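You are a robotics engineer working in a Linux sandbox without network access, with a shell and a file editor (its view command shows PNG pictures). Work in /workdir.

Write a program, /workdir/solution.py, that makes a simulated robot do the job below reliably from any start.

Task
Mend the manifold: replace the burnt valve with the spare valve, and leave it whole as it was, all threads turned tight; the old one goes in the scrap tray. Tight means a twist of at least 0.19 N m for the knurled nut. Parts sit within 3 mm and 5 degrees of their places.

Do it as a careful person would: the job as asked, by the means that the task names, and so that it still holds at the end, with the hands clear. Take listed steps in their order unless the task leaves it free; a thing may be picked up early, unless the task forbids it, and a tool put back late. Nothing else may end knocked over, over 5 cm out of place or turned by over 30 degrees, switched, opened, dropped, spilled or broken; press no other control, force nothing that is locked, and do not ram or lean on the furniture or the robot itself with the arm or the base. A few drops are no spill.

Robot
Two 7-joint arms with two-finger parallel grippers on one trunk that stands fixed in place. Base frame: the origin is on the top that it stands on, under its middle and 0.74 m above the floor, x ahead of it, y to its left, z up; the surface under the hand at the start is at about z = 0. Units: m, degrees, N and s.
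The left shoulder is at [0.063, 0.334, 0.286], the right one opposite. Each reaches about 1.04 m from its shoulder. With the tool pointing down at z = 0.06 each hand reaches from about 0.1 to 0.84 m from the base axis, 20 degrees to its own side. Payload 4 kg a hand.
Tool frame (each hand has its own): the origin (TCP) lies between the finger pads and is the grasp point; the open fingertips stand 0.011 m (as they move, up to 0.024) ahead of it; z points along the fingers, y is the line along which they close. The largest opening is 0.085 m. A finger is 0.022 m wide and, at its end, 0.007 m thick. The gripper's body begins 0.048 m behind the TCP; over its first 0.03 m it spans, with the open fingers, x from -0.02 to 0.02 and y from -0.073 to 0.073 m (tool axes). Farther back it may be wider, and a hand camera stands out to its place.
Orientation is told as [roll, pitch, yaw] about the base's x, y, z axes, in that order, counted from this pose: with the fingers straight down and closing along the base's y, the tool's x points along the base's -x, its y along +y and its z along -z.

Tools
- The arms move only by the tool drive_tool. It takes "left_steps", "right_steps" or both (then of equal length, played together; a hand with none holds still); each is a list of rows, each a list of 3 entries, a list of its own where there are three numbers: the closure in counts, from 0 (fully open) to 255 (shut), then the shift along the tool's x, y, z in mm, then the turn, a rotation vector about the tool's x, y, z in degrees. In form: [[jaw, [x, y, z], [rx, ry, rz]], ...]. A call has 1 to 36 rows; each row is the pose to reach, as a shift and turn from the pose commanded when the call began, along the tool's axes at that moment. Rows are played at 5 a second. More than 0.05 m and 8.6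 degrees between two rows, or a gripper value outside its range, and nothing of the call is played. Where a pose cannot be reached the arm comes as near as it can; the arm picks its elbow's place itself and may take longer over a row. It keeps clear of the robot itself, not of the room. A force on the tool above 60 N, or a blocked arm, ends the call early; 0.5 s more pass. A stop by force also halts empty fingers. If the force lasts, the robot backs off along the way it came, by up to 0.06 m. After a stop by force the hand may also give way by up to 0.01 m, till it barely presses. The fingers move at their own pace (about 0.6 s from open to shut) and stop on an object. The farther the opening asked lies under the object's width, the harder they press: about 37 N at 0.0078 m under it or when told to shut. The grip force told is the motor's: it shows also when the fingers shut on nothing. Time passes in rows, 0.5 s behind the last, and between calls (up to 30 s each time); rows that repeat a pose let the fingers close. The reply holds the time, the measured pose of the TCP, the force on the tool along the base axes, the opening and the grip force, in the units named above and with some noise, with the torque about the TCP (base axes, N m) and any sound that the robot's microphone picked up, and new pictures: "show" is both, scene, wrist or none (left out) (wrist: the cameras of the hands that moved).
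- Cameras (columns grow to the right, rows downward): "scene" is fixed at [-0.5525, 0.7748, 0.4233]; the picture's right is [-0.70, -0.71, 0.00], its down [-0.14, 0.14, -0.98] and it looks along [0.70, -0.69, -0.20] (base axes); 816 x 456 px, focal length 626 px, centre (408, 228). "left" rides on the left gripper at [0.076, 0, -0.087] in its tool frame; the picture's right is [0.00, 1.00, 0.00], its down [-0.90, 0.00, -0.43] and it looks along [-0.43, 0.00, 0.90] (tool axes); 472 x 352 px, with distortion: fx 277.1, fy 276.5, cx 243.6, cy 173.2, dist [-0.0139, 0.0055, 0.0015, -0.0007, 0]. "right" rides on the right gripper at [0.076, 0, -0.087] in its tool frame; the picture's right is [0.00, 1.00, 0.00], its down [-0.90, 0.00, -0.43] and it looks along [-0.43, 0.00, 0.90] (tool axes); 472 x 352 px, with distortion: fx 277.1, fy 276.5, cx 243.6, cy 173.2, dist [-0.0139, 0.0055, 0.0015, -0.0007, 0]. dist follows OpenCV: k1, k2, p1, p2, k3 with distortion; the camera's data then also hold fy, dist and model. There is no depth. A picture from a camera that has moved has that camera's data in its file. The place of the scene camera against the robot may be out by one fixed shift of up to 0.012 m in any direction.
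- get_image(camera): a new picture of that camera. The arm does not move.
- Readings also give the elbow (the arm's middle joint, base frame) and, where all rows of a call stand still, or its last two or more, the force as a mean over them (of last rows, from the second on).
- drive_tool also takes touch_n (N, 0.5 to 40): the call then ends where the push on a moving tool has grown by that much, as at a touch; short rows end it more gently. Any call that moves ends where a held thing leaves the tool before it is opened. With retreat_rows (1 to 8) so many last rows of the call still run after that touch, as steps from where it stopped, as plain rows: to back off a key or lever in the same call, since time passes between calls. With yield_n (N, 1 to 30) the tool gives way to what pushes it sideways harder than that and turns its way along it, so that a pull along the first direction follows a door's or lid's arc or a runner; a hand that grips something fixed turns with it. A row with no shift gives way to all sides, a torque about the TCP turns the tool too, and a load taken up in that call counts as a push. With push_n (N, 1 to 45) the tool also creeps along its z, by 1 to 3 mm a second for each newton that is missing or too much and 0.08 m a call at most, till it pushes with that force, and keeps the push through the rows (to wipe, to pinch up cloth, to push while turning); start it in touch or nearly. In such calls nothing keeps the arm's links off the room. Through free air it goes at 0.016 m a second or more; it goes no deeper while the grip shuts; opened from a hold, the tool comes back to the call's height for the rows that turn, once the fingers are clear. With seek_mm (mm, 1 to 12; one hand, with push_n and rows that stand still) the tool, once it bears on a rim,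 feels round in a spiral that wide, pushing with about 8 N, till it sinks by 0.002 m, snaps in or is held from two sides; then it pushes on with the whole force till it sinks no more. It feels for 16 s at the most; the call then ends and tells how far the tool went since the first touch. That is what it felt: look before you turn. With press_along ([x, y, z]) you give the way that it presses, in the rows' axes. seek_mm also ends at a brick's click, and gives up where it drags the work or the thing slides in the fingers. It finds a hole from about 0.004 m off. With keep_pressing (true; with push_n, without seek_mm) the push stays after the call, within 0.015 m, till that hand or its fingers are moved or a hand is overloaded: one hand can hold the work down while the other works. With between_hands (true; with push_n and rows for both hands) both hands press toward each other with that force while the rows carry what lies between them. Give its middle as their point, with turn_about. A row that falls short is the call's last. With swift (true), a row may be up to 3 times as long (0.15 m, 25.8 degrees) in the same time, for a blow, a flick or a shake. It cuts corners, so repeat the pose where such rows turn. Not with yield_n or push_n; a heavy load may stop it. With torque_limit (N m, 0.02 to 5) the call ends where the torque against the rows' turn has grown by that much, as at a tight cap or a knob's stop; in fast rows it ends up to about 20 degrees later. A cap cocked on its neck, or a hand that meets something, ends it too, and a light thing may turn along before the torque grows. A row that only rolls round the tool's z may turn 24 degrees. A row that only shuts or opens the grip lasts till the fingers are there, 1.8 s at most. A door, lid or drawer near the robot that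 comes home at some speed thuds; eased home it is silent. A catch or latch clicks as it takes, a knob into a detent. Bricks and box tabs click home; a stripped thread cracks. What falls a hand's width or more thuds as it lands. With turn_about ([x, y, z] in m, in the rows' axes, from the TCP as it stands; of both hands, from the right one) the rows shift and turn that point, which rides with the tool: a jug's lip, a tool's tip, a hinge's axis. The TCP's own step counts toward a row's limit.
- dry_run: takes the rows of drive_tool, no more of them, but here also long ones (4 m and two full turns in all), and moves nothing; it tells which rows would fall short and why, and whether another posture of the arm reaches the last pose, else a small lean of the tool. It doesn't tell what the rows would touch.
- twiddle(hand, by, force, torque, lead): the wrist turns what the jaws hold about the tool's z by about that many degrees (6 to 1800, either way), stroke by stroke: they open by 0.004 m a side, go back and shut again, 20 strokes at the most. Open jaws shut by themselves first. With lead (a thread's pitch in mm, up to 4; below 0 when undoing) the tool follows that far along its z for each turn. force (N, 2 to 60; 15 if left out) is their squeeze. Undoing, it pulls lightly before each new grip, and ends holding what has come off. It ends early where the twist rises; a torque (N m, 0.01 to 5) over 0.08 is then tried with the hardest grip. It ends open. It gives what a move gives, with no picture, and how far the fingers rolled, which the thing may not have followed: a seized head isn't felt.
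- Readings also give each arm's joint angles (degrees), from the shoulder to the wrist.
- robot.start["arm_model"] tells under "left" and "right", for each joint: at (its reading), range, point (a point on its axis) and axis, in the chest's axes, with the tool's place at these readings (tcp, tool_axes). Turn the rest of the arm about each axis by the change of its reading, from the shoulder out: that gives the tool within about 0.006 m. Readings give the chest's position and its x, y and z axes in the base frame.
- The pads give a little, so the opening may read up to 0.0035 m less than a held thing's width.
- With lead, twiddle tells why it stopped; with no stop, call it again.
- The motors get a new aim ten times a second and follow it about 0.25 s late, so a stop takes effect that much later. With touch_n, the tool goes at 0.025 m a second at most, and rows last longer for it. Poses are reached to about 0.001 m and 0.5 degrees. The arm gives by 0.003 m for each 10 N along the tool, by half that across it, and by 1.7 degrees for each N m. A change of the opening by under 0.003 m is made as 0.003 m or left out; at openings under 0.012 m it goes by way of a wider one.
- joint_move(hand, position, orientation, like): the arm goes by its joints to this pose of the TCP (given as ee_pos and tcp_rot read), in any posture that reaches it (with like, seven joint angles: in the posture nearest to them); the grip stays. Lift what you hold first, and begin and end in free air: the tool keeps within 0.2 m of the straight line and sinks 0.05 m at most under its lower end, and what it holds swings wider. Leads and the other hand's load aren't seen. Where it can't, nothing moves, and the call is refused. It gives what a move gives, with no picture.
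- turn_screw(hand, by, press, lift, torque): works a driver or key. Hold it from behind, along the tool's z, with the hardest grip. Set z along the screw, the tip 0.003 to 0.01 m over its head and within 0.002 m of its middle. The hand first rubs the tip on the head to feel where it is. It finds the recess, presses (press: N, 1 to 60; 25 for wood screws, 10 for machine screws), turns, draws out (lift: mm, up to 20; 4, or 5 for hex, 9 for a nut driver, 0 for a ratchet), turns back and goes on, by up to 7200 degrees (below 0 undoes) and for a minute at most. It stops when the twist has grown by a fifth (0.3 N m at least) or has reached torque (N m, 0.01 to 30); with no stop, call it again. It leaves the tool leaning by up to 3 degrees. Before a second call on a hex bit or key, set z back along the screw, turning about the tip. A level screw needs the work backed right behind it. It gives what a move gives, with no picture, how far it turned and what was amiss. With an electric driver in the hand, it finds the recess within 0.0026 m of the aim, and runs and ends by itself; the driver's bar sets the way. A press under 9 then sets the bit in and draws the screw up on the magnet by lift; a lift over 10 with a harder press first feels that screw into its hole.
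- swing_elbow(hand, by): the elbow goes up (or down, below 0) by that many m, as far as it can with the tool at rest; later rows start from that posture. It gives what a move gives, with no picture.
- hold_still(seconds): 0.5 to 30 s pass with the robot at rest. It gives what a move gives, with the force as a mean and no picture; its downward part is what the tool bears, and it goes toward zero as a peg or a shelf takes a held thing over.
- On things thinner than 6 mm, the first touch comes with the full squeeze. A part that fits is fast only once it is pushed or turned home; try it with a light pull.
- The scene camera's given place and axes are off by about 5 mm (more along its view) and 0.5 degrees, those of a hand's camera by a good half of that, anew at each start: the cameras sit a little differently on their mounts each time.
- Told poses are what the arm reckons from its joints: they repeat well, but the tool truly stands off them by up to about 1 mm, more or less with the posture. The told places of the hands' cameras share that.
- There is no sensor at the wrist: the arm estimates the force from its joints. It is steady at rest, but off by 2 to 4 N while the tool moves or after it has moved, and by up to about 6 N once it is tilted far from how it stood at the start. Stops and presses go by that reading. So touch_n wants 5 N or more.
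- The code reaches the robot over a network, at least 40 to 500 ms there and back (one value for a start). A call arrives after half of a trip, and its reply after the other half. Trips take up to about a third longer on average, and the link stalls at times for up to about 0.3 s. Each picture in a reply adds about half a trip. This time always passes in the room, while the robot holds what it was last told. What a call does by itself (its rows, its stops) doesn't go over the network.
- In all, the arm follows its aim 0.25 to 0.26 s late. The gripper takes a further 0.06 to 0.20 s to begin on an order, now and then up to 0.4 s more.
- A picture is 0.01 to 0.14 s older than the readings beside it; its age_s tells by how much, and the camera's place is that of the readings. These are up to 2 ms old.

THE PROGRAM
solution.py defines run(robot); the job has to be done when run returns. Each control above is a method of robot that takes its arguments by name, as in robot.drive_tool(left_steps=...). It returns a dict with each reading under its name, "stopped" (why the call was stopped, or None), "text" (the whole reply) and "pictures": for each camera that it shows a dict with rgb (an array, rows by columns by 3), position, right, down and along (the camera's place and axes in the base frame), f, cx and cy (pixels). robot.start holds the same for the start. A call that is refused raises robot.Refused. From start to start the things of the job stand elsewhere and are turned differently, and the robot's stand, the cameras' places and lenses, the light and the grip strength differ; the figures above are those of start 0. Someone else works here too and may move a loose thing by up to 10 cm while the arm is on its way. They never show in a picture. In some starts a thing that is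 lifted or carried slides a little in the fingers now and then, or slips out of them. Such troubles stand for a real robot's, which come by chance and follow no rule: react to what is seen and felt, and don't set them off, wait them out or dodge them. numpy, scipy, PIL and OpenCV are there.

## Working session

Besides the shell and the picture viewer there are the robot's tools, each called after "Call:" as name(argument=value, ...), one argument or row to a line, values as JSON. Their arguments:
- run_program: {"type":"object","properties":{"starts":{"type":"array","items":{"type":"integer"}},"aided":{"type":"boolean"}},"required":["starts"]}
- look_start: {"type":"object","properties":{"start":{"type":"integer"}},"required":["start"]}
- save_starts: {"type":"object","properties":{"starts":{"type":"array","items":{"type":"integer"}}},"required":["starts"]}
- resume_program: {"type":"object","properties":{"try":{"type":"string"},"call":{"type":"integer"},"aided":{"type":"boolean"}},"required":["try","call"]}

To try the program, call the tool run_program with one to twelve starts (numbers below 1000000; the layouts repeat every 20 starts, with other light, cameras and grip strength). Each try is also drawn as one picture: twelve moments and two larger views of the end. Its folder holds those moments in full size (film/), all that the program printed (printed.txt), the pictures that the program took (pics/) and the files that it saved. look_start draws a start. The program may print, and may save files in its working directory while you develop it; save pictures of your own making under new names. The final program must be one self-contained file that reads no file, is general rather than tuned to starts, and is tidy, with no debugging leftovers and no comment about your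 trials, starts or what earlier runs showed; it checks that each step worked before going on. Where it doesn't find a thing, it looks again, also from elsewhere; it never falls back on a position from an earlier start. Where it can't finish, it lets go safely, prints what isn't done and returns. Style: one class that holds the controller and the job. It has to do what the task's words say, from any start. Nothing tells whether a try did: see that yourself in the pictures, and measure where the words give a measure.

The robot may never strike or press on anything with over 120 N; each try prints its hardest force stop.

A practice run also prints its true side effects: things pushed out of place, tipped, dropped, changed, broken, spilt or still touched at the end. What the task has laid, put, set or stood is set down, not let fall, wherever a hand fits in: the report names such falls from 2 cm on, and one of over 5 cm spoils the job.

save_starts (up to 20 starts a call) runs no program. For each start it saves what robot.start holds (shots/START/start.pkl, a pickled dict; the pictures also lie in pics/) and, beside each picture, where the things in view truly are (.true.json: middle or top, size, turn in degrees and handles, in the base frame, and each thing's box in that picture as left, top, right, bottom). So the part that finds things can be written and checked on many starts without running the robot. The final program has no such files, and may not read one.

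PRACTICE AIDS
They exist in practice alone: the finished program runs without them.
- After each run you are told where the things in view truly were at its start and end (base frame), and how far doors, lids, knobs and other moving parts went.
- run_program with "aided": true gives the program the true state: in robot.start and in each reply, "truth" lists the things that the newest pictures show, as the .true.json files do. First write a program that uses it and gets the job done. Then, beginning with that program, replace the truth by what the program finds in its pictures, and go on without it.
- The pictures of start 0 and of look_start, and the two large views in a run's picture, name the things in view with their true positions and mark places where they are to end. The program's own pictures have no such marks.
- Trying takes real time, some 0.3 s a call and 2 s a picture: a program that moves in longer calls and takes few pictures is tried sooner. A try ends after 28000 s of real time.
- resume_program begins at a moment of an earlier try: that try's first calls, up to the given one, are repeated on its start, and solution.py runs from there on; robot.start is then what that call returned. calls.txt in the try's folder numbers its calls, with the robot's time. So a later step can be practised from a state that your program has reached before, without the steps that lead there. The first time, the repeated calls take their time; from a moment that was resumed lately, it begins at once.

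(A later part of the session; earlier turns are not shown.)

Call:
run_program(
  starts=[8,13,15,18,19,20,30,31,21,22],
  aided=true,
)

```text
start 8: the program ran to its end; ended at 634 s after 431 calls; force stops 0; side effects: none; picture: runs/013_start8/film.png
truly, at the start (base frame, m): grey valve middle [0.24, -0.161, 0.037], turned -90.0 degrees; spare valve middle [0.242, -0.471, 0.009], turned 86.0 degrees; feed plate middle [0.24, -0.144, 0.07], turned -90.0 degrees; grey valve middle [0.24, -0.161, 0.087], turned -90.0 degrees; end cover middle [0.24, -0.15, 0.104], turned -90.0 degrees; knurled nut middle [0.24, -0.122, 0.12], turned -90.0 degrees; knurled nut middle [0.24, -0.178, 0.12], turned -90.0 degrees; burnt valve middle [0.24, -0.161, 0.053], turned -90.0 degrees; scrap tray top [0.27, 0.1, 0.004], turned -90.0 degrees; valve leaflet middle [0.609, -0.201, 0.133], turned -91.0 degrees; scrap tray middle [0.27, 0.1, 0.015], turned -90.0 degrees
truly, at the end (base frame, m): grey valve middle [0.24, -0.161, 0.037], turned -90.0 degrees; spare valve middle [0.242, -0.471, 0.009], turned 86.0 degrees; feed plate middle [0.24, -0.144, 0.07], turned -90.0 degrees; grey valve middle [0.24, -0.161, 0.087], turned -90.0 degrees; end cover middle [0.24, -0.15, 0.104], turned -90.0 degrees; knurled nut middle [0.24, -0.122, 0.12], turned -90.0 degrees; knurled nut middle [0.24, -0.178, 0.12], turned -90.0 degrees; burnt valve middle [0.24, -0.161, 0.053], turned -90.0 degrees; scrap tray top [0.27, 0.1, 0.004], turned -90.0 degrees; scrap tray middle [0.27, 0.1, 0.015], turned -90.0 degrees
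97 165.6 Setback: the spare valve does not lie still.
155 247.5 Setback: the spare valve does not lie still.
225 346.6 Setback: the spare valve does not lie still.
283 430.9 Setback: the spare valve does not lie still.
353 529.5 Setback: the spare valve does not lie still.
429 631.7 Setback: the spare valve does not lie still.
431 633.8 Not done: laying the spare valve ready, unscrewing the first nut, unscrewing the second nut, taking off the end cover, taking off the grey valve, taki

start 13: the program ran to its end; ended at 964 s after 347 calls; force stops 0; side effects: none; picture: runs/013_start13/film.png
truly, at the start (base frame, m): grey valve middle [0.24, -0.061, 0.037], turned -90.0 degrees; spare valve middle [0.092, -0.169, 0.009], turned 18.0 degrees; feed plate middle [0.24, -0.044, 0.07], turned -90.0 degrees; grey valve middle [0.24, -0.061, 0.087], turned -90.0 degrees; end cover middle [0.24, -0.05, 0.104], turned -90.0 degrees; knurled nut middle [0.24, -0.022, 0.12], turned -90.0 degrees; knurled nut middle [0.24, -0.078, 0.12], turned -90.0 degrees; burnt valve middle [0.24, -0.061, 0.053], turned -90.0 degrees; scrap tray top [0.27, 0.2, 0.004], turned -90.0 degrees; valve leaflet middle [0.549, 0.056, 0.133], turned -91.0 degrees; scrap tray middle [0.27, 0.2, 0.015], turned -90.0 degrees
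truly, at the end (base frame, m): grey valve middle [0.24, -0.061, 0.037], turned -90.0 degrees; spare valve middle [0.24, -0.061, 0.053], turned -90.0 degrees; feed plate middle [0.24, -0.044, 0.07], turned -90.0 degrees; grey valve middle [0.241, -0.061, 0.087], turned -90.0 degrees; end cover middle [0.24, -0.051, 0.104], turned -90.0 degrees; knurled nut middle [0.24, -0.022, 0.12], turned -114.0 degrees; knurled nut middle [0.24, -0.078, 0.12], turned -122.0 degrees; burnt valve middle [0.27, 0.198, 0.013], turned -90.0 degrees; scrap tray top [0.27, 0.2, 0.004], turned -90.0 degrees; valve leaflet middle [0.549, 0.056, 0.133], turned -91.0 degrees; scrap tray middle [0.27, 0.2, 0.015], turned -90.0 degrees
347 963.9 The manifold is mended.

start 15: the program ran to its end; ended at 757 s after 254 calls; force stops 0; side effects: none; picture: runs/013_start15/film.png
truly, at the start (base frame, m): grey valve middle [0.19, -0.161, 0.037], turned -90.0 degrees; spare valve middle [0.306, -0.323, 0.009], turned -135.0 degrees; feed plate middle [0.19, -0.144, 0.07], turned -90.0 degrees; grey valve middle [0.19, -0.161, 0.087], turned -90.0 degrees; end cover middle [0.19, -0.15, 0.104], turned -90.0 degrees; knurled nut middle [0.19, -0.122, 0.12], turned -90.0 degrees; knurled nut middle [0.19, -0.178, 0.12], turned -90.0 degrees; burnt valve middle [0.19, -0.161, 0.053], turned -90.0 degrees; scrap tray top [0.22, 0.1, 0.004], turned -90.0 degrees; valve leaflet middle [0.562, -0.159, 0.133], turned -86.0 degrees
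truly, at the end (base frame, m): grey valve middle [0.19, -0.161, 0.037], turned -90.0 degrees; spare valve middle [0.306, -0.323, 0.009], turned -135.0 degrees; feed plate middle [0.19, -0.144, 0.071], turned -90.0 degrees; grey valve middle [0.19, -0.161, 0.088], turned -90.0 degrees; end cover middle [0.19, -0.15, 0.104], turned -90.0 degrees; knurled nut middle [0.067, -0.142, 0.009], turned 15.0 degrees; knurled nut middle [0.309, -0.153, 0.009], turned 16.0 degrees; burnt valve middle [0.19, -0.161, 0.054], turned -90.0 degrees; scrap tray top [0.22, 0.1, 0.004], turned -90.0 degrees
96 297.6 Setback: the end cover is not seen on top of the stack.
136 370.7 Setback: the end cover was not found.
171 496.3 Setback: the end cover was not found.
208 622.3 Setback: the end cover was not found.
213 636.6 Setback: the end cover is not seen on top of the stack.
252 751.3 Setback: the end cover was not found.
254 756.5 Not done: taking off the end cover, taking off the grey valve, taking off the feed plate, scrapping the burnt valve, fitting the spare valve, fitting

start 18: the program ran to its end; ended at 830 s after 345 calls; force stops 0; side effects: none; picture: runs/013_start18/film.png
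truly, at the start (base frame, m): grey valve middle [0.24, -0.16, 0.037], turned -90.0 degrees; spare valve middle [0.289, -0.272, 0.009], turned -121.0 degrees; feed plate middle [0.24, -0.144, 0.07], turned -90.0 degrees; grey valve middle [0.24, -0.161, 0.087], turned -90.0 degrees; end cover middle [0.24, -0.15, 0.104], turned -90.0 degrees; knurled nut middle [0.24, -0.122, 0.12], turned -90.0 degrees; knurled nut middle [0.24, -0.178, 0.12], turned -90.0 degrees; burnt valve middle [0.24, -0.16, 0.053], turned -90.0 degrees; scrap tray top [0.27, 0.1, 0.004], turned -90.0 degrees; valve leaflet middle [0.547, -0.038, 0.133], turned -100.0 degrees
truly, at the end (base frame, m): grey valve middle [0.24, -0.161, 0.037], turned -90.0 degrees; spare valve middle [0.24, -0.161, 0.053], turned -90.0 degrees; feed plate middle [0.24, -0.145, 0.07], turned -90.0 degrees; grey valve middle [0.241, -0.161, 0.087], turned -90.0 degrees; end cover middle [0.241, -0.151, 0.104], turned -90.0 degrees; knurled nut middle [0.24, -0.122, 0.12], turned -115.0 degrees; knurled nut middle [0.24, -0.178, 0.12], turned 114.0 degrees; burnt valve middle [0.271, 0.098, 0.013], turned -90.0 degrees; scrap tray top [0.27, 0.1, 0.004], turned -90.0 degrees; valve leaflet middle [0.547, -0.038, 0.133], turned -100.0 degrees; scrap tray middle [0.27, 0.1, 0.015], turned -90.0 degrees
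345 829.6 The manifold is mended.

start 19: the program ran to its end; ended at 943 s after 369 calls; force stops 0; side effects: none; picture: runs/013_start19/film.png
truly, at the start (base frame, m): grey valve middle [0.24, -0.16, 0.037], turned -90.0 degrees; spare valve middle [0.211, -0.301, 0.009], turned -19.0 degrees; feed plate middle [0.24, -0.144, 0.07], turned -90.0 degrees; grey valve middle [0.24, -0.161, 0.087], turned -90.0 degrees; end cover middle [0.24, -0.15, 0.104], turned -90.0 degrees; knurled nut middle [0.24, -0.122, 0.12], turned -90.0 degrees; knurled nut middle [0.24, -0.178, 0.12], turned -90.0 degrees; burnt valve middle [0.24, -0.16, 0.053], turned -90.0 degrees; valve leaflet middle [0.538, -0.219, 0.133], turned -97.0 degrees
truly, at the end (base frame, m): grey valve middle [0.24, -0.16, 0.037], turned -90.0 degrees; spare valve middle [0.24, -0.161, 0.053], turned -90.0 degrees; feed plate middle [0.24, -0.145, 0.07], turned -90.0 degrees; grey valve middle [0.24, -0.161, 0.087], turned -90.0 degrees; end cover middle [0.24, -0.151, 0.104], turned -90.0 degrees; knurled nut middle [0.24, -0.122, 0.12], turned -89.0 degrees; knurled nut middle [0.24, -0.178, 0.12], turned 114.0 degrees; burnt valve middle [0.27, 0.098, 0.013], turned -90.0 degrees; scrap tray top [0.27, 0.1, 0.004], turned -90.0 degrees; valve leaflet middle [0.538, -0.219, 0.133], turned -97.0 degrees; scrap tray middle [0.27, 0.1, 0.015], turned -90.0 degrees
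257 560.9 Setback: the first nut slipped out of the fingers.
281 605.1 Setback: the first nut slipped out of the fingers.
292 626.2 Setback: the first nut slipped out of the fingers.
369 942.6 The manifold is mended.

start 20: the program ran to its end; ended at 877 s after 340 calls; force stops 0; side effects: none; picture: runs/013_start20/film.png
truly, at the start (base frame, m): grey valve middle [0.24, -0.161, 0.037], turned -90.0 degrees; spare valve middle [0.219, -0.52, 0.009], turned -152.0 degrees; feed plate middle [0.24, -0.144, 0.07], turned -90.0 degrees; grey valve middle [0.24, -0.161, 0.087], turned -90.0 degrees; end cover middle [0.24, -0.15, 0.104], turned -90.0 degrees; knurled nut middle [0.24, -0.122, 0.12], turned -90.0 degrees; knurled nut middle [0.24, -0.178, 0.12], turned -90.0 degrees; burnt valve middle [0.24, -0.161, 0.053], turned -90.0 degrees; valve leaflet middle [0.561, 0.025, 0.133], turned -97.0 degrees; scrap tray middle [0.27, 0.1, 0.015], turned -90.0 degrees
truly, at the end (base frame, m): grey valve middle [0.24, -0.161, 0.037], turned -90.0 degrees; spare valve middle [0.24, -0.161, 0.053], turned -90.0 degrees; feed plate middle [0.24, -0.144, 0.07], turned -90.0 degrees; grey valve middle [0.24, -0.161, 0.087], turned -90.0 degrees; end cover middle [0.24, -0.151, 0.104], turned -90.0 degrees; knurled nut middle [0.24, -0.122, 0.12], turned -118.0 degrees; knurled nut middle [0.24, -0.178, 0.12], turned 119.0 degrees; burnt valve middle [0.269, 0.1, 0.013], turned -90.0 degrees; scrap tray top [0.27, 0.1, 0.004], turned -90.0 degrees; scrap tray middle [0.27, 0.1, 0.015], turned -90.0 degrees; valve leaflet middle [0.561, 0.025, 0.133], turned -97.0 degrees
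340 876.9 The manifold is mended.

start 30: the program ran to its end; ended at 991 s after 380 calls; force stops 0; side effects: none; picture: runs/013_start30/film.png
truly, at the start (base frame, m): grey valve middle [0.24, -0.16, 0.037], turned -90.0 degrees; spare valve middle [0.304, -0.355, 0.009], turned 105.0 degrees; feed plate middle [0.24, -0.144, 0.07], turned -90.0 degrees; grey valve middle [0.24, -0.161, 0.087], turned -90.0 degrees; end cover middle [0.24, -0.15, 0.104], turned -90.0 degrees; knurled nut middle [0.24, -0.122, 0.12], turned -90.0 degrees; knurled nut middle [0.24, -0.178, 0.12], turned -90.0 degrees; burnt valve middle [0.24, -0.16, 0.053], turned -90.0 degrees; scrap tray top [0.27, 0.1, 0.004], turned -90.0 degrees; valve leaflet middle [0.602, -0.208, 0.133], turned -101.0 degrees; scrap tray middle [0.27, 0.1, 0.015], turned -90.0 degrees
truly, at the end (base frame, m): grey valve middle [0.24, -0.161, 0.037], turned -90.0 degrees; spare valve middle [0.239, -0.161, 0.053], turned -90.0 degrees; feed plate middle [0.24, -0.145, 0.07], turned -90.0 degrees; grey valve middle [0.24, -0.161, 0.087], turned -90.0 degrees; end cover middle [0.239, -0.151, 0.104], turned -90.0 degrees; knurled nut middle [0.24, -0.122, 0.12], turned -117.0 degrees; knurled nut middle [0.24, -0.178, 0.12], turned 114.0 degrees; burnt valve middle [0.27, 0.099, 0.013], turned 90.0 degrees; scrap tray top [0.27, 0.1, 0.004], turned -90.0 degrees; scrap tray middle [0.27, 0.1, 0.015], turned -90.0 degrees; valve leaflet middle [0.602, -0.208, 0.133], turned -101.0 degrees
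38 93.3 Setback: the spare valve slipped out of the fingers.
173 453.9 Setback: the burnt valve slipped out of the fingers.
183 471.2 Setback: the burnt valve slipped out of the fingers.
284 641.6 Setback: the end cover slipped out of the fingers.
380 990.6 The manifold is mended.

start 31: the program ran to its end; ended at 832 s after 326 calls; force stops 0; side effects: none; picture: runs/013_start31/film.png
truly, at the start (base frame, m): grey valve middle [0.24, -0.111, 0.037], turned -90.0 degrees; spare valve middle [0.48, -0.254, 0.009], turned 158.0 degrees; feed plate middle [0.24, -0.094, 0.07], turned -90.0 degrees; grey valve middle [0.24, -0.111, 0.087], turned -90.0 degrees; end cover middle [0.24, -0.1, 0.104], turned -90.0 degrees; knurled nut middle [0.24, -0.072, 0.12], turned -90.0 degrees; knurled nut middle [0.24, -0.128, 0.12], turned -90.0 degrees; burnt valve middle [0.24, -0.111, 0.053], turned -90.0 degrees; scrap tray top [0.27, 0.15, 0.004], turned -90.0 degrees; valve leaflet middle [0.583, 0.039, 0.133], turned -86.0 degrees; scrap tray middle [0.27, 0.15, 0.015], turned -90.0 degrees
truly, at the end (base frame, m): grey valve middle [0.24, -0.111, 0.037], turned -90.0 degrees; spare valve middle [0.24, -0.111, 0.053], turned -90.0 degrees; feed plate middle [0.24, -0.095, 0.07], turned -90.0 degrees; grey valve middle [0.241, -0.111, 0.087], turned -90.0 degrees; end cover middle [0.24, -0.101, 0.104], turned -90.0 degrees; knurled nut middle [0.24, -0.072, 0.12], turned -117.0 degrees; knurled nut middle [0.24, -0.128, 0.12], turned -118.0 degrees; burnt valve middle [0.27, 0.151, 0.013], turned -90.0 degrees; scrap tray top [0.27, 0.15, 0.004], turned -90.0 degrees; scrap tray middle [0.27, 0.15, 0.015], turned -90.0 degrees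; valve leaflet middle [0.583, 0.039, 0.133], turned -86.0 degrees
326 832.2 The manifold is mended.

start 21: the program ran to its end; ended at 843 s after 319 calls; force stops 0; side effects: none; picture: runs/013_start21/film.png
truly, at the start (base frame, m): grey valve middle [0.24, -0.061, 0.037], turned -90.0 degrees; spare valve middle [0.233, -0.268, 0.009], turned 7.0 degrees; feed plate middle [0.24, -0.044, 0.07], turned -90.0 degrees; grey valve middle [0.24, -0.061, 0.087], turned -90.0 degrees; end cover middle [0.24, -0.05, 0.104], turned -90.0 degrees; knurled nut middle [0.24, -0.022, 0.12], turned -90.0 degrees; knurled nut middle [0.24, -0.078, 0.12], turned -90.0 degrees; burnt valve middle [0.24, -0.061, 0.053], turned -90.0 degrees; scrap tray top [0.27, 0.2, 0.004], turned -90.0 degrees; valve leaflet middle [0.586, -0.107, 0.133], turned -81.0 degrees; scrap tray middle [0.27, 0.2, 0.015], turned -90.0 degrees
truly, at the end (base frame, m): grey valve middle [0.24, -0.061, 0.037], turned -90.0 degrees; spare valve middle [0.24, -0.061, 0.053], turned -90.0 degrees; feed plate middle [0.24, -0.045, 0.07], turned -90.0 degrees; grey valve middle [0.241, -0.061, 0.087], turned -90.0 degrees; end cover middle [0.24, -0.051, 0.104], turned -90.0 degrees; knurled nut middle [0.24, -0.022, 0.12], turned 119.0 degrees; knurled nut middle [0.24, -0.078, 0.12], turned -123.0 degrees; burnt valve middle [0.271, 0.202, 0.013], turned -90.0 degrees; scrap tray top [0.27, 0.2, 0.004], turned -90.0 degrees; scrap tray middle [0.27, 0.2, 0.015], turned -90.0 degrees; valve leaflet middle [0.586, -0.107, 0.133], turned -81.0 degrees
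319 842.4 The manifold is mended.

start 22: the program ran to its end; ended at 887 s after 320 calls; force stops 0; side effects: none; picture: runs/013_start22/film.png
truly, at the start (base frame, m): grey valve middle [0.24, -0.16, 0.037], turned -90.0 degrees; spare valve middle [0.224, -0.343, 0.009], turned -28.0 degrees; feed plate middle [0.24, -0.144, 0.07], turned -90.0 degrees; grey valve middle [0.24, -0.161, 0.087], turned -90.0 degrees; end cover middle [0.24, -0.15, 0.104], turned -90.0 degrees; knurled nut middle [0.24, -0.122, 0.12], turned -90.0 degrees; knurled nut middle [0.24, -0.178, 0.12], turned -90.0 degrees; burnt valve middle [0.24, -0.16, 0.053], turned -90.0 degrees; scrap tray top [0.27, 0.1, 0.004], turned -90.0 degrees; valve leaflet middle [0.533, -0.007, 0.133], turned -91.0 degrees; scrap tray middle [0.27, 0.1, 0.015], turned -90.0 degrees
truly, at the end (base frame, m): grey valve middle [0.24, -0.161, 0.037], turned -90.0 degrees; spare valve middle [0.24, -0.161, 0.053], turned -90.0 degrees; feed plate middle [0.239, -0.145, 0.07], turned -90.0 degrees; grey valve middle [0.24, -0.161, 0.087], turned -90.0 degrees; end cover middle [0.239, -0.15, 0.104], turned -90.0 degrees; knurled nut middle [0.24, -0.122, 0.12], turned -122.0 degrees; knurled nut middle [0.24, -0.178, 0.12], turned 114.0 degrees; burnt valve middle [0.269, 0.099, 0.013], turned -90.0 degrees; scrap tray top [0.27, 0.1, 0.004], turned -90.0 degrees; valve leaflet middle [0.533, -0.007, 0.133], turned -91.0 degrees; scrap tray middle [0.27, 0.1, 0.015], turned -90.0 degrees
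320 886.5 The manifold is mended.
```

```bash
cd /workdir; ls; wc -l src/*.py; cat ev.sh; cat sl.sh; cat build.sh
```

```text
a1.py
a2.py
a3.py
aid.py
base.py
build.sh
c2.py
colstat.py
crop.py
e1.py
e2.py
e3.py
e4.py
e5.py
ed.py
ev.sh
final.py
geo.py
lg.py
mont.py
old
pics
runs
shots
sl.sh
solution.py
src
start0
t1.py
t2.py
t3.py
t4.py
tv.py
tw.py
v
x1.py
  172 src/a_head.py
  201 src/b_motion.py
  252 src/c_vision.py
  341 src/d_find.py
  393 src/e_job.py
   71 src/z_dev.py
 1430 total
#!/bin/bash
# events only, with call numbers
awk -v a=$2 -v b=$3 '/^[0-9]/{n=$1;next} n>=a&&n<=b{print n,$0}' runs/$1/log.txt | sed -E 's/ +/ /g; s/, /,/g; s/ dyaw 0.0//; s/ (valve|plate|nut|cover)//' | cut -c1-${4:-130}
#!/bin/bash
# sl.sh run from to : compact log
awk -v a=$2 -v b=$3 '/^[0-9]/{n=$1} n>=a&&n<=b' runs/$1/log.txt | sed -E 's/F \[[^]]*\] //; s/\{.show.: .wrist.\}/PIC/; s/, /,/g; s/every row is in reach/ok/' | cut -c1-${4:-150}
#!/bin/bash
cd /workdir; cat src/a_head.py src/b_motion.py src/c_vision.py src/d_find.py src/e_job.py > final.py
if [ "$1" = final ]; then cp final.py solution.py; else cat final.py src/z_dev.py $2 > solution.py; fi
python3 -c "import solution"
```

```bash
cd /workdir; cat src/a_head.py src/b_motion.py
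```

```text
"""Mends the valve manifold: takes the stack apart, swaps the burnt valve for the spare, and rebuilds it.

Poses are 4 x 4 matrices in the base frame. A hand's frame has its origin at the TCP, z pointing back up
the fingers and the camera on its -x side. A plate's frame has its origin on its underside, midway between
the rod holes, and x pointing to its fittings. Lengths are in metres and angles in degrees.
"""
from itertools import chain, product
from types import SimpleNamespace as Record

import cv2
import numpy as np
from numpy.linalg import inv, norm
from scipy.optimize import least_squares
from scipy.spatial.transform import Rotation

TOOL_AXES = np.diag([-1.0, 1.0, -1.0])
TABLE, GREY, DARK, BLUE, GREEN, BROWN, BRASS, RED, HIDDEN, KNOWN = range(10)
MIXED = 8
LIKENESS = np.array([  # rows: the colour expected; columns: the label seen
    [1.0, 0.1, 0.2, 0.0, 0.0, 0.5, 0.0, 0.7, 0.6, 1.0],
    [0.0, 1.0, 0.3, 0.0, 0.0, 0.0, 0.0, 0.0, 0.4, 0.4],
    [0.0, 0.3, 1.0, 0.1, 0.1, 0.3, 0.0, 0.0, 0.4, 0.4],
    [0.0, 0.0, 0.2, 1.0, 0.0, 0.0, 0.0, 0.0, 0.4, 0.4],
    [0.0, 0.0, 0.2, 0.0, 1.0, 0.0, 0.0, 0.0, 0.4, 0.4],
    [0.0, 0.0, 0.4, 0.0, 0.0, 1.0, 0.7, 0.2, 0.4, 0.4],
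    [0.0, 0.0, 0.1, 0.0, 0.0, 0.5, 1.0, 0.0, 0.4, 0.4],
    [0.0, 0.0, 0.1, 0.0, 0.0, 0.2, 0.0, 1.0, 0.4, 0.4],
    [0.0, 0.9, 0.9, 1.0, 0.3, 1.0, 0.9, 0.1, 0.4, 0.4]])

ROD_OFFSET = 0.028
ROD_TIP = 0.124
STACK_FOOT = 0.028
PLATE_PITCH = 0.017
COVER_TOP = 0.112
TRAY_FLOOR = 0.004
STACK = ("lower valve", "burnt valve", "feed plate", "grey valve", "end cover")
NUTS = {"first nut": ROD_OFFSET, "second nut": -ROD_OFFSET}
THREAD_PITCH = 0.001
THREAD_START = 0.118    # where a nut's underside rests on the rod before it is turned
TIGHT = 0.35            # N m, with a good margin over the twist asked for

SHOULDERS = {"left": np.array([0.06, 0.33, 0.286]), "right": np.array([0.06, -0.33, 0.286])}
WRIST = 0.31            # from the TCP back to the wrist's centre
FINGERTIP = 0.0225      # from the TCP to the tips of the fingers while they hold a part
SPREAD = 0.016          # how much wider than a part the fingers open to take it
CARRY = 0.18            # the TCP's height over the table's things
HIGH = 0.36             # and over anything tall
STROKE = 240
LEVEL_POSTURE = [20, 30, 20, 130, -95, 100, 158]    # joint angles for a level hand that points at the other
CELL = 0.004
GRID_X, GRID_Y = np.arange(-0.1, 0.8, CELL), np.arange(-0.85, 0.85, CELL)
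POSTS = [("right", 0.28, -0.6, 90), ("left", 0.38, 0.22, 90), ("left", 0.28, 0.06, 90), ("left", 0.28, -0.12, 90),
         ("left", 0.26, -0.28, 90), ("left", 0.46, -0.1, 150), ("left", 0.46, 0.3, 180), ("left", 0.3, 0.1, 230),
         ("right", 0.46, -0.5, 150), ("right", 0.36, -0.3, 270), ("left", 0.3, 0.55, 90)]


def pose(xyz=(0.0, 0.0, 0.0), yaw=0.0, pitch=0.0, roll=0.0):
    frame = np.eye(4)
    frame[:3, :3] = Rotation.from_euler("xyz", [roll, pitch, yaw], degrees=True).as_matrix()
    frame[:3, 3] = xyz
    return frame


def twist(vector):
    """The pose of a shift followed by a rotation vector."""
    frame = pose(vector[:3])
    frame[:3, :3] = Rotation.from_rotvec(vector[3:], degrees=True).as_matrix()
    return frame


def turn_of(frame):
    return Rotation.from_matrix(frame[:3, :3]).as_rotvec(degrees=True)


def heading(frame):
    return np.degrees(np.arctan2(-frame[0, 1], frame[1, 1]))


def tilt(frame):
    return np.degrees(np.arccos(np.clip(frame[2, 2], -1, 1)))


def wrapped(angle):
    return (angle + 180) % 360 - 180


def placed(frame, points):
    return points @ frame[:3, :3].T + frame[:3, 3]


def raised(frame, by):
    return pose((0, 0, by)) @ frame


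def backed(hand, height):
    """A hand's pose drawn up, and back as far as it leans, until the TCP is at that height."""
    return pose(np.r_[hand[:2, 2], 1] * (height - hand[2, 3])) @ hand


def apart(first, second):
    """The distance and the angle between two poses."""
    return norm(first[:3, 3] - second[:3, 3]), norm(turn_of(inv(first) @ second))


def block(x0, x1, half_width, z0, z1, colour, y=0.0, contrast=1.0):
    """An upright prism; contrast is how surely its edges show in a picture."""
    outline = [(x0, y - half_width), (x1, y - half_width), (x1, y + half_width), (x0, y + half_width)]
    return Record(outline=np.array(outline), z0=z0, z1=z1, colour=colour, contrast=contrast)


def disc(x, radius, z0, z1, colour, contrast=1.0):
    angles = np.linspace(0, 2 * np.pi, 20, endpoint=False)
    outline = np.stack([x + radius * np.cos(angles), radius * np.sin(angles)], axis=1)
    return Record(outline=outline, z0=z0, z1=z1, colour=colour, contrast=contrast)


def moved(prisms, x, z):
    return [Record(**{**vars(p), "outline": p.outline + (x, 0), "z0": p.z0 + z, "z1": p.z1 + z}) for p in prisms]


def plate(colour, coil=None, fittings=()):
    """A plate of the stack as prisms, its body first. Prisms without height are holes."""
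    foot, top = (0.001, 0.017) if fittings else (0, 0.0156)
    prisms = [block(-0.042, 0.042, 0.021, foot, top, colour)]
    prisms += [disc(x, 0.00355, z, z, None) for x in (-ROD_OFFSET, ROD_OFFSET) for z in (foot, top)]
    if fittings:
        prisms += [disc(x, 0.0056, top, top + 0.0007, DARK) for x in (-0.0132, 0, 0.0132)]
        prisms += [block(-0.019, 0.019, 0.006, 0, foot, None, contrast=0)]
        prisms += [block(0.042, 0.054, 0.005, 0.004, 0.014, MIXED, y, contrast=0) for y in fittings]
    if coil:
        prisms += [block(-0.0717, -0.042, 0.0168, 0.0016, 0.0151, coil),
                   block(-0.075, -0.0717, 0.006, 0.005, 0.011, None, contrast=0)]
    return prisms


def corners_of(prisms):
    return np.array([(*xy, z) for prism in prisms for xy in prism.outline for z in (prism.z0, prism.z1)])


def lying(name, turn):
    """A thing's pose when it lies at the origin, turned over by that angle: a nut about y, a plate about x."""
    frame = pose(pitch=turn) @ pose((0, 0, -0.0118)) if name in NUTS else pose(roll=turn) @ pose((0, 0, -0.0085))
    return raised(frame, -placed(frame, corners_of(SHAPES[name]))[:, 2].min())


def turned_over(name, frame):
    """The quarter turn by which a part in that pose lies turned over."""
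    return max(QUARTER_TURNS, key=lambda turn: lying(name, turn)[2, :3] @ frame[2, :3])


QUARTER_TURNS = (0, 180, 90, -90)
TWO_FITTINGS = (-0.009, 0.009)
NUT = [disc(0, 0.0134, 0.0066, 0.0169, BRASS), disc(0, 0.007, 0, 0.0066, BRASS, contrast=0.3),
       disc(0, 0.0033, 0.0169, 0.0169, None), disc(0, 0.0033, 0, 0, None)]
FOOT = [block(-0.0737, 0.0737, 0.044, 0, 0.009, GREY), block(-0.042, 0.042, 0.021, 0.009, STACK_FOOT, DARK)]
SHAPES = {
    "lower valve": plate(GREY, DARK, TWO_FITTINGS),
    "grey valve": plate(GREY, DARK, TWO_FITTINGS),
    "spare valve": plate(BLUE, DARK, TWO_FITTINGS),
    "burnt valve": plate(MIXED, BROWN, TWO_FITTINGS),
    "feed plate": plate(GREEN, None, (0.0,)),
    "end cover": plate(GREY),
    "first nut": NUT,
    "second nut": NUT,
    "scrap tray": [block(-0.09, 0.09, 0.055, 0, 0.03, RED)],
    "foot": FOOT + [disc(x, 0.003, STACK_FOOT, ROD_TIP, GREY) for x in NUTS.values()],
}
SHAPES["manifold"] = (
    FOOT + [p for level, name in enumerate(STACK) for p in moved(SHAPES[name], 0, STACK_FOOT + level * PLATE_PITCH)]
    + [p for x in NUTS.values() for p in moved(NUT, x, COVER_TOP)])




class ManifoldMender:
    """The controller and the job. A step that goes amiss raises RuntimeError and is then tried anew."""

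    def __init__(self, robot):
        self.robot = robot
        self.reply = robot.start
        self.side = "left"
        self.aims = {side: self.pose_in(robot.start, side) for side in SHOULDERS}
        self.jaws = {side: 0 for side in SHOULDERS}
        self.mounts = {side: np.eye(4) for side in SHOULDERS}
        self.tints = {}
        self.models = {name: self.build_model(prisms) for name, prisms in SHAPES.items()}
        self.cells = np.stack(np.meshgrid(GRID_X, GRID_Y, [0.0], indexing="ij"), axis=-1)[:, :, 0]
        self.ground = np.zeros(self.cells.shape[:2], bool)
        self.places = {}
        self.seats = {}
        self.fallen = set()
        self.held = None
        self.grip = None
        self.flip = 0

    # ------------------------------------------------------------------ moving an arm

    @staticmethod
    def pose_in(reply, side):
        roll, pitch, yaw = reply[side + "_tcp_rot"]
        return pose(reply[side + "_ee_pos"], yaw, pitch, roll)

    @property
    def hand(self):
        return self.pose_in(self.reply, self.side)

    @property
    def aim(self):
        return self.aims[self.side]

    @property
    def opening(self):
        return self.reply[self.side + "_opening"]

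    @staticmethod
    def jaw_for(opening):
        return round(float(np.interp(opening, (0, 0.0184, 0.0312, 0.0524, 0.0684, 0.0853), (255, 200, 160, 100, 50, 0))))

    @staticmethod
    def middle_yaw(side, hand):
        """The hand's heading at which the last joint is in the middle of its range."""
        outward = hand[..., :3, 3] + WRIST * hand[..., :3, 2] - SHOULDERS[side]
        return 180 + np.degrees(np.arctan2(outward[..., 1], outward[..., 0]))

    def path(self, start, end, step=0.04, turn=8.0):
        """Poses along a straight way, on which the hand turns through its range and never across its stop."""
        middles = [self.middle_yaw(self.side, frame) for frame in (start, end)]
        yaws = np.array([middle + wrapped(heading(frame) - middle) for middle, frame in zip(middles, (start, end))])
        leans = np.array([turn_of(pose(yaw=-yaw) @ frame) for yaw, frame in zip(yaws, (start, end))])
        places = np.array([start[:3, 3], end[:3, 3]])
        angle = abs(yaws[1] - yaws[0]) + norm(leans[1] - leans[0])
        count = int(np.ceil(max(norm(places[1] - places[0]) / step, angle / turn, 1)))
        mixes = [np.array([1 - share, share]) for share in np.arange(1, count + 1) / count]
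        return [pose(mix @ places, mix @ yaws) @ twist(np.r_[0, 0, 0, mix @ leans]) for mix in mixes]

    def rows(self, frames, jaws=None):
        rows, turn = [], np.zeros(3)
        for frame, jaw in zip(frames, jaws or [self.jaws[self.side]] * len(frames)):
            change = inv(self.aim) @ frame
            previous, turn = turn, turn_of(change)
            if norm(turn - previous) > 180:
                turn = turn * (1 - 360 / norm(turn))
            rows.append([jaw, (TOOL_AXES @ change[:3, 3] * 1000).tolist(), (TOOL_AXES @ turn).tolist()])
        return rows

    def drive(self, frames, jaws=None, **options):
        """Plays poses in one call and keeps track of the pose commanded; tells whether a touch ended it."""
        start, end = self.aim, frames[-1].copy()
        rows = self.rows(frames, jaws)
        self.reply = self.robot.drive_tool(**{self.side + "_steps": rows}, **options)
        self.jaws[self.side] = rows[-1][0]
        stop = self.reply["stopped"] or ""
        touched = "row's line" in stop
        if touched:
            way = end[:3, 3] - start[:3, 3]
            end[:3, 3] = start[:3, 3] + way * ((self.hand - start)[:3, 3] @ way) / (way @ way + 1e-12)
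        self.aims[self.side] = self.hand if (stop and not touched) or "push_n" in options else end
        self.check_hold()
        if stop and not options.keys() & {"touch_n", "push_n"}:
            raise RuntimeError("the arm was stopped: " + stop)
        return bool(stop)

    def check_hold(self):
        if self.held and (self.opening < 0.011 or "left the tool" in (self.reply["stopped"] or "")):
            name, self.held = self.held, None
            self.places[name] = self.hand @ self.grip
            self.fallen.add(name)
            raise RuntimeError(f"the {name} slipped out of the fingers")

    def move(self, target, step=0.04):
        """Goes straight to a pose through free air."""
        for _ in range(3):
            frames = self.path(self.aim, target, step)
            for first in range(0, len(frames), 30):
                self.drive(frames[first:first + 30])
            distance, angle = apart(self.hand, target)
            if distance < 0.0017 and angle < 1:
                return
            self.aims[self.side] = self.hand
        if distance > 0.004 or angle > 2:
            raise RuntimeError("the hand did not get where it was sent")

    def feel_to(self, target, force, step=0.004):
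        """Goes straight towards a pose until something is touched; tells whether anything was."""
        return self.drive(self.path(self.aim, target, step)[:36], touch_n=force)

    def open_to(self, opening):
        self.held = None
        self.drive([self.aim], [self.jaw_for(opening)])

    def close_on(self, name, width):
        self.drive([self.aim], [255])
        if not -0.004 < self.opening - width < 0.002:
            raise RuntimeError(f"the fingers did not close on the {name}")
        self.held, self.grip = name, inv(self.hand) @ self.places[name]
        if name in NUTS:
            self.grip = self.grip @ pose(yaw=heading(inv(self.grip)))

    def rise(self):
        if self.aim[2, 3] < CARRY - 0.002:
            self.move(backed(self.aim, CARRY), 0.015 if self.held else 0.03)

    def aloft(self, hand):
        """The hand set upright over all things, and drawn in as far as the arm's length demands."""
        high = pose((*hand[:2, 3], max(HIGH, hand[2, 3])), heading(hand))
        *outward, up = high[:3, 3] + (0, 0, WRIST) - SHOULDERS[self.side]
        stretch = np.clip(norm(outward), 0.25, np.sqrt(0.7 ** 2 - up ** 2))
        return pose(np.r_[outward, 0] * (stretch / norm(outward) - 1)) @ high

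    def frames_along(self, stations, step, turn):
        return [frame for start, end in zip([self.aim, *stations], stations) for frame in self.path(start, end, step, turn)]

    def route(self, target, obstacles):
        """Stations on a clear way to a pose at carrying height: straight, with the hand upright, or over everything."""
        points = self.hand_points(self.opening, self.held)
        upright = [pose(frame[:3, 3], heading(frame)) for frame in (self.aim, target)]
        for stations in ([target], [*upright, target]):
            room = self.clearance(np.array(self.frames_along(stations, 0.02, 15)), points, obstacles)
            if room.min() >= max(CELL, min(0.012, room[0], room[-1])):
                return stations
        return [self.aloft(self.aim), self.aloft(target), target]

    def travel(self, target):
        self.rise()
        for station in self.route(target, self.obstacles(self.held)):
            self.move(station)

    def reaches(self, *stations):
        """Whether the working arm can go through these poses from where it is."""
        frames = self.frames_along(stations, 0.15, 30)
        frames = frames[::-1][::1 + len(frames) // 37][::-1]
        try:
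            return "every row is in reach" in self.robot.dry_run(**{self.side + "_steps": self.rows(frames)})["text"]
        except self.robot.Refused:
            return False

    @staticmethod
    def rest_pose(side):
        return next(pose((x, y, HIGH), yaw) for owner, x, y, yaw in POSTS if owner == side)

    def use(self, side):
        """Makes an arm the working one, after the other has gone out of the way."""
        if side != self.side:
            self.travel(self.rest_pose(self.side))
            self.side = side

    def swing_to(self, target, posture=None):
        """Goes by the joints to a pose high in free air, in the posture given or else the plain one, elbow up."""
        middle, mirror = self.middle_yaw(self.side, target), 1 if self.side == "left" else -1
        plain = [mirror * (180 - middle), 10, 0, 90, 0, 90, mirror * wrapped(middle - heading(target))]
        angles = Rotation.from_matrix(target[:3, :3]).as_euler("xyz", degrees=True)
        self.reply = self.robot.joint_move(hand=self.side, position=target[:3, 3].tolist(),
                                           orientation=angles.tolist(), like=posture or plain)
        self.aims[self.side] = self.hand
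        self.check_hold()

    def unfold_arms(self):
        """Lifts both hands and brings the arms into their plain posture."""
        for self.side in ("left", "right"):
            if self.aim[2, 3] < HIGH + 0.02:
                self.drive(self.path(self.aim, backed(self.aim, HIGH + 0.02)))
        for self.side in ("right", "left"):
            self.swing_to(self.rest_pose(self.side))

    def untwist(self):
        """Brings the arm back into its plain posture if it has wound itself up; tells whether it had."""
        joints = self.reply[self.side + "_joint angles"]
        twisted = np.abs(joints[:5:2]).max() > 110 or joints[5] < 0
        if twisted:
            self.rise()
            self.drive(self.path(self.aim, self.aloft(self.aim)))
            self.swing_to(self.aloft(self.aim))
        return twisted
```

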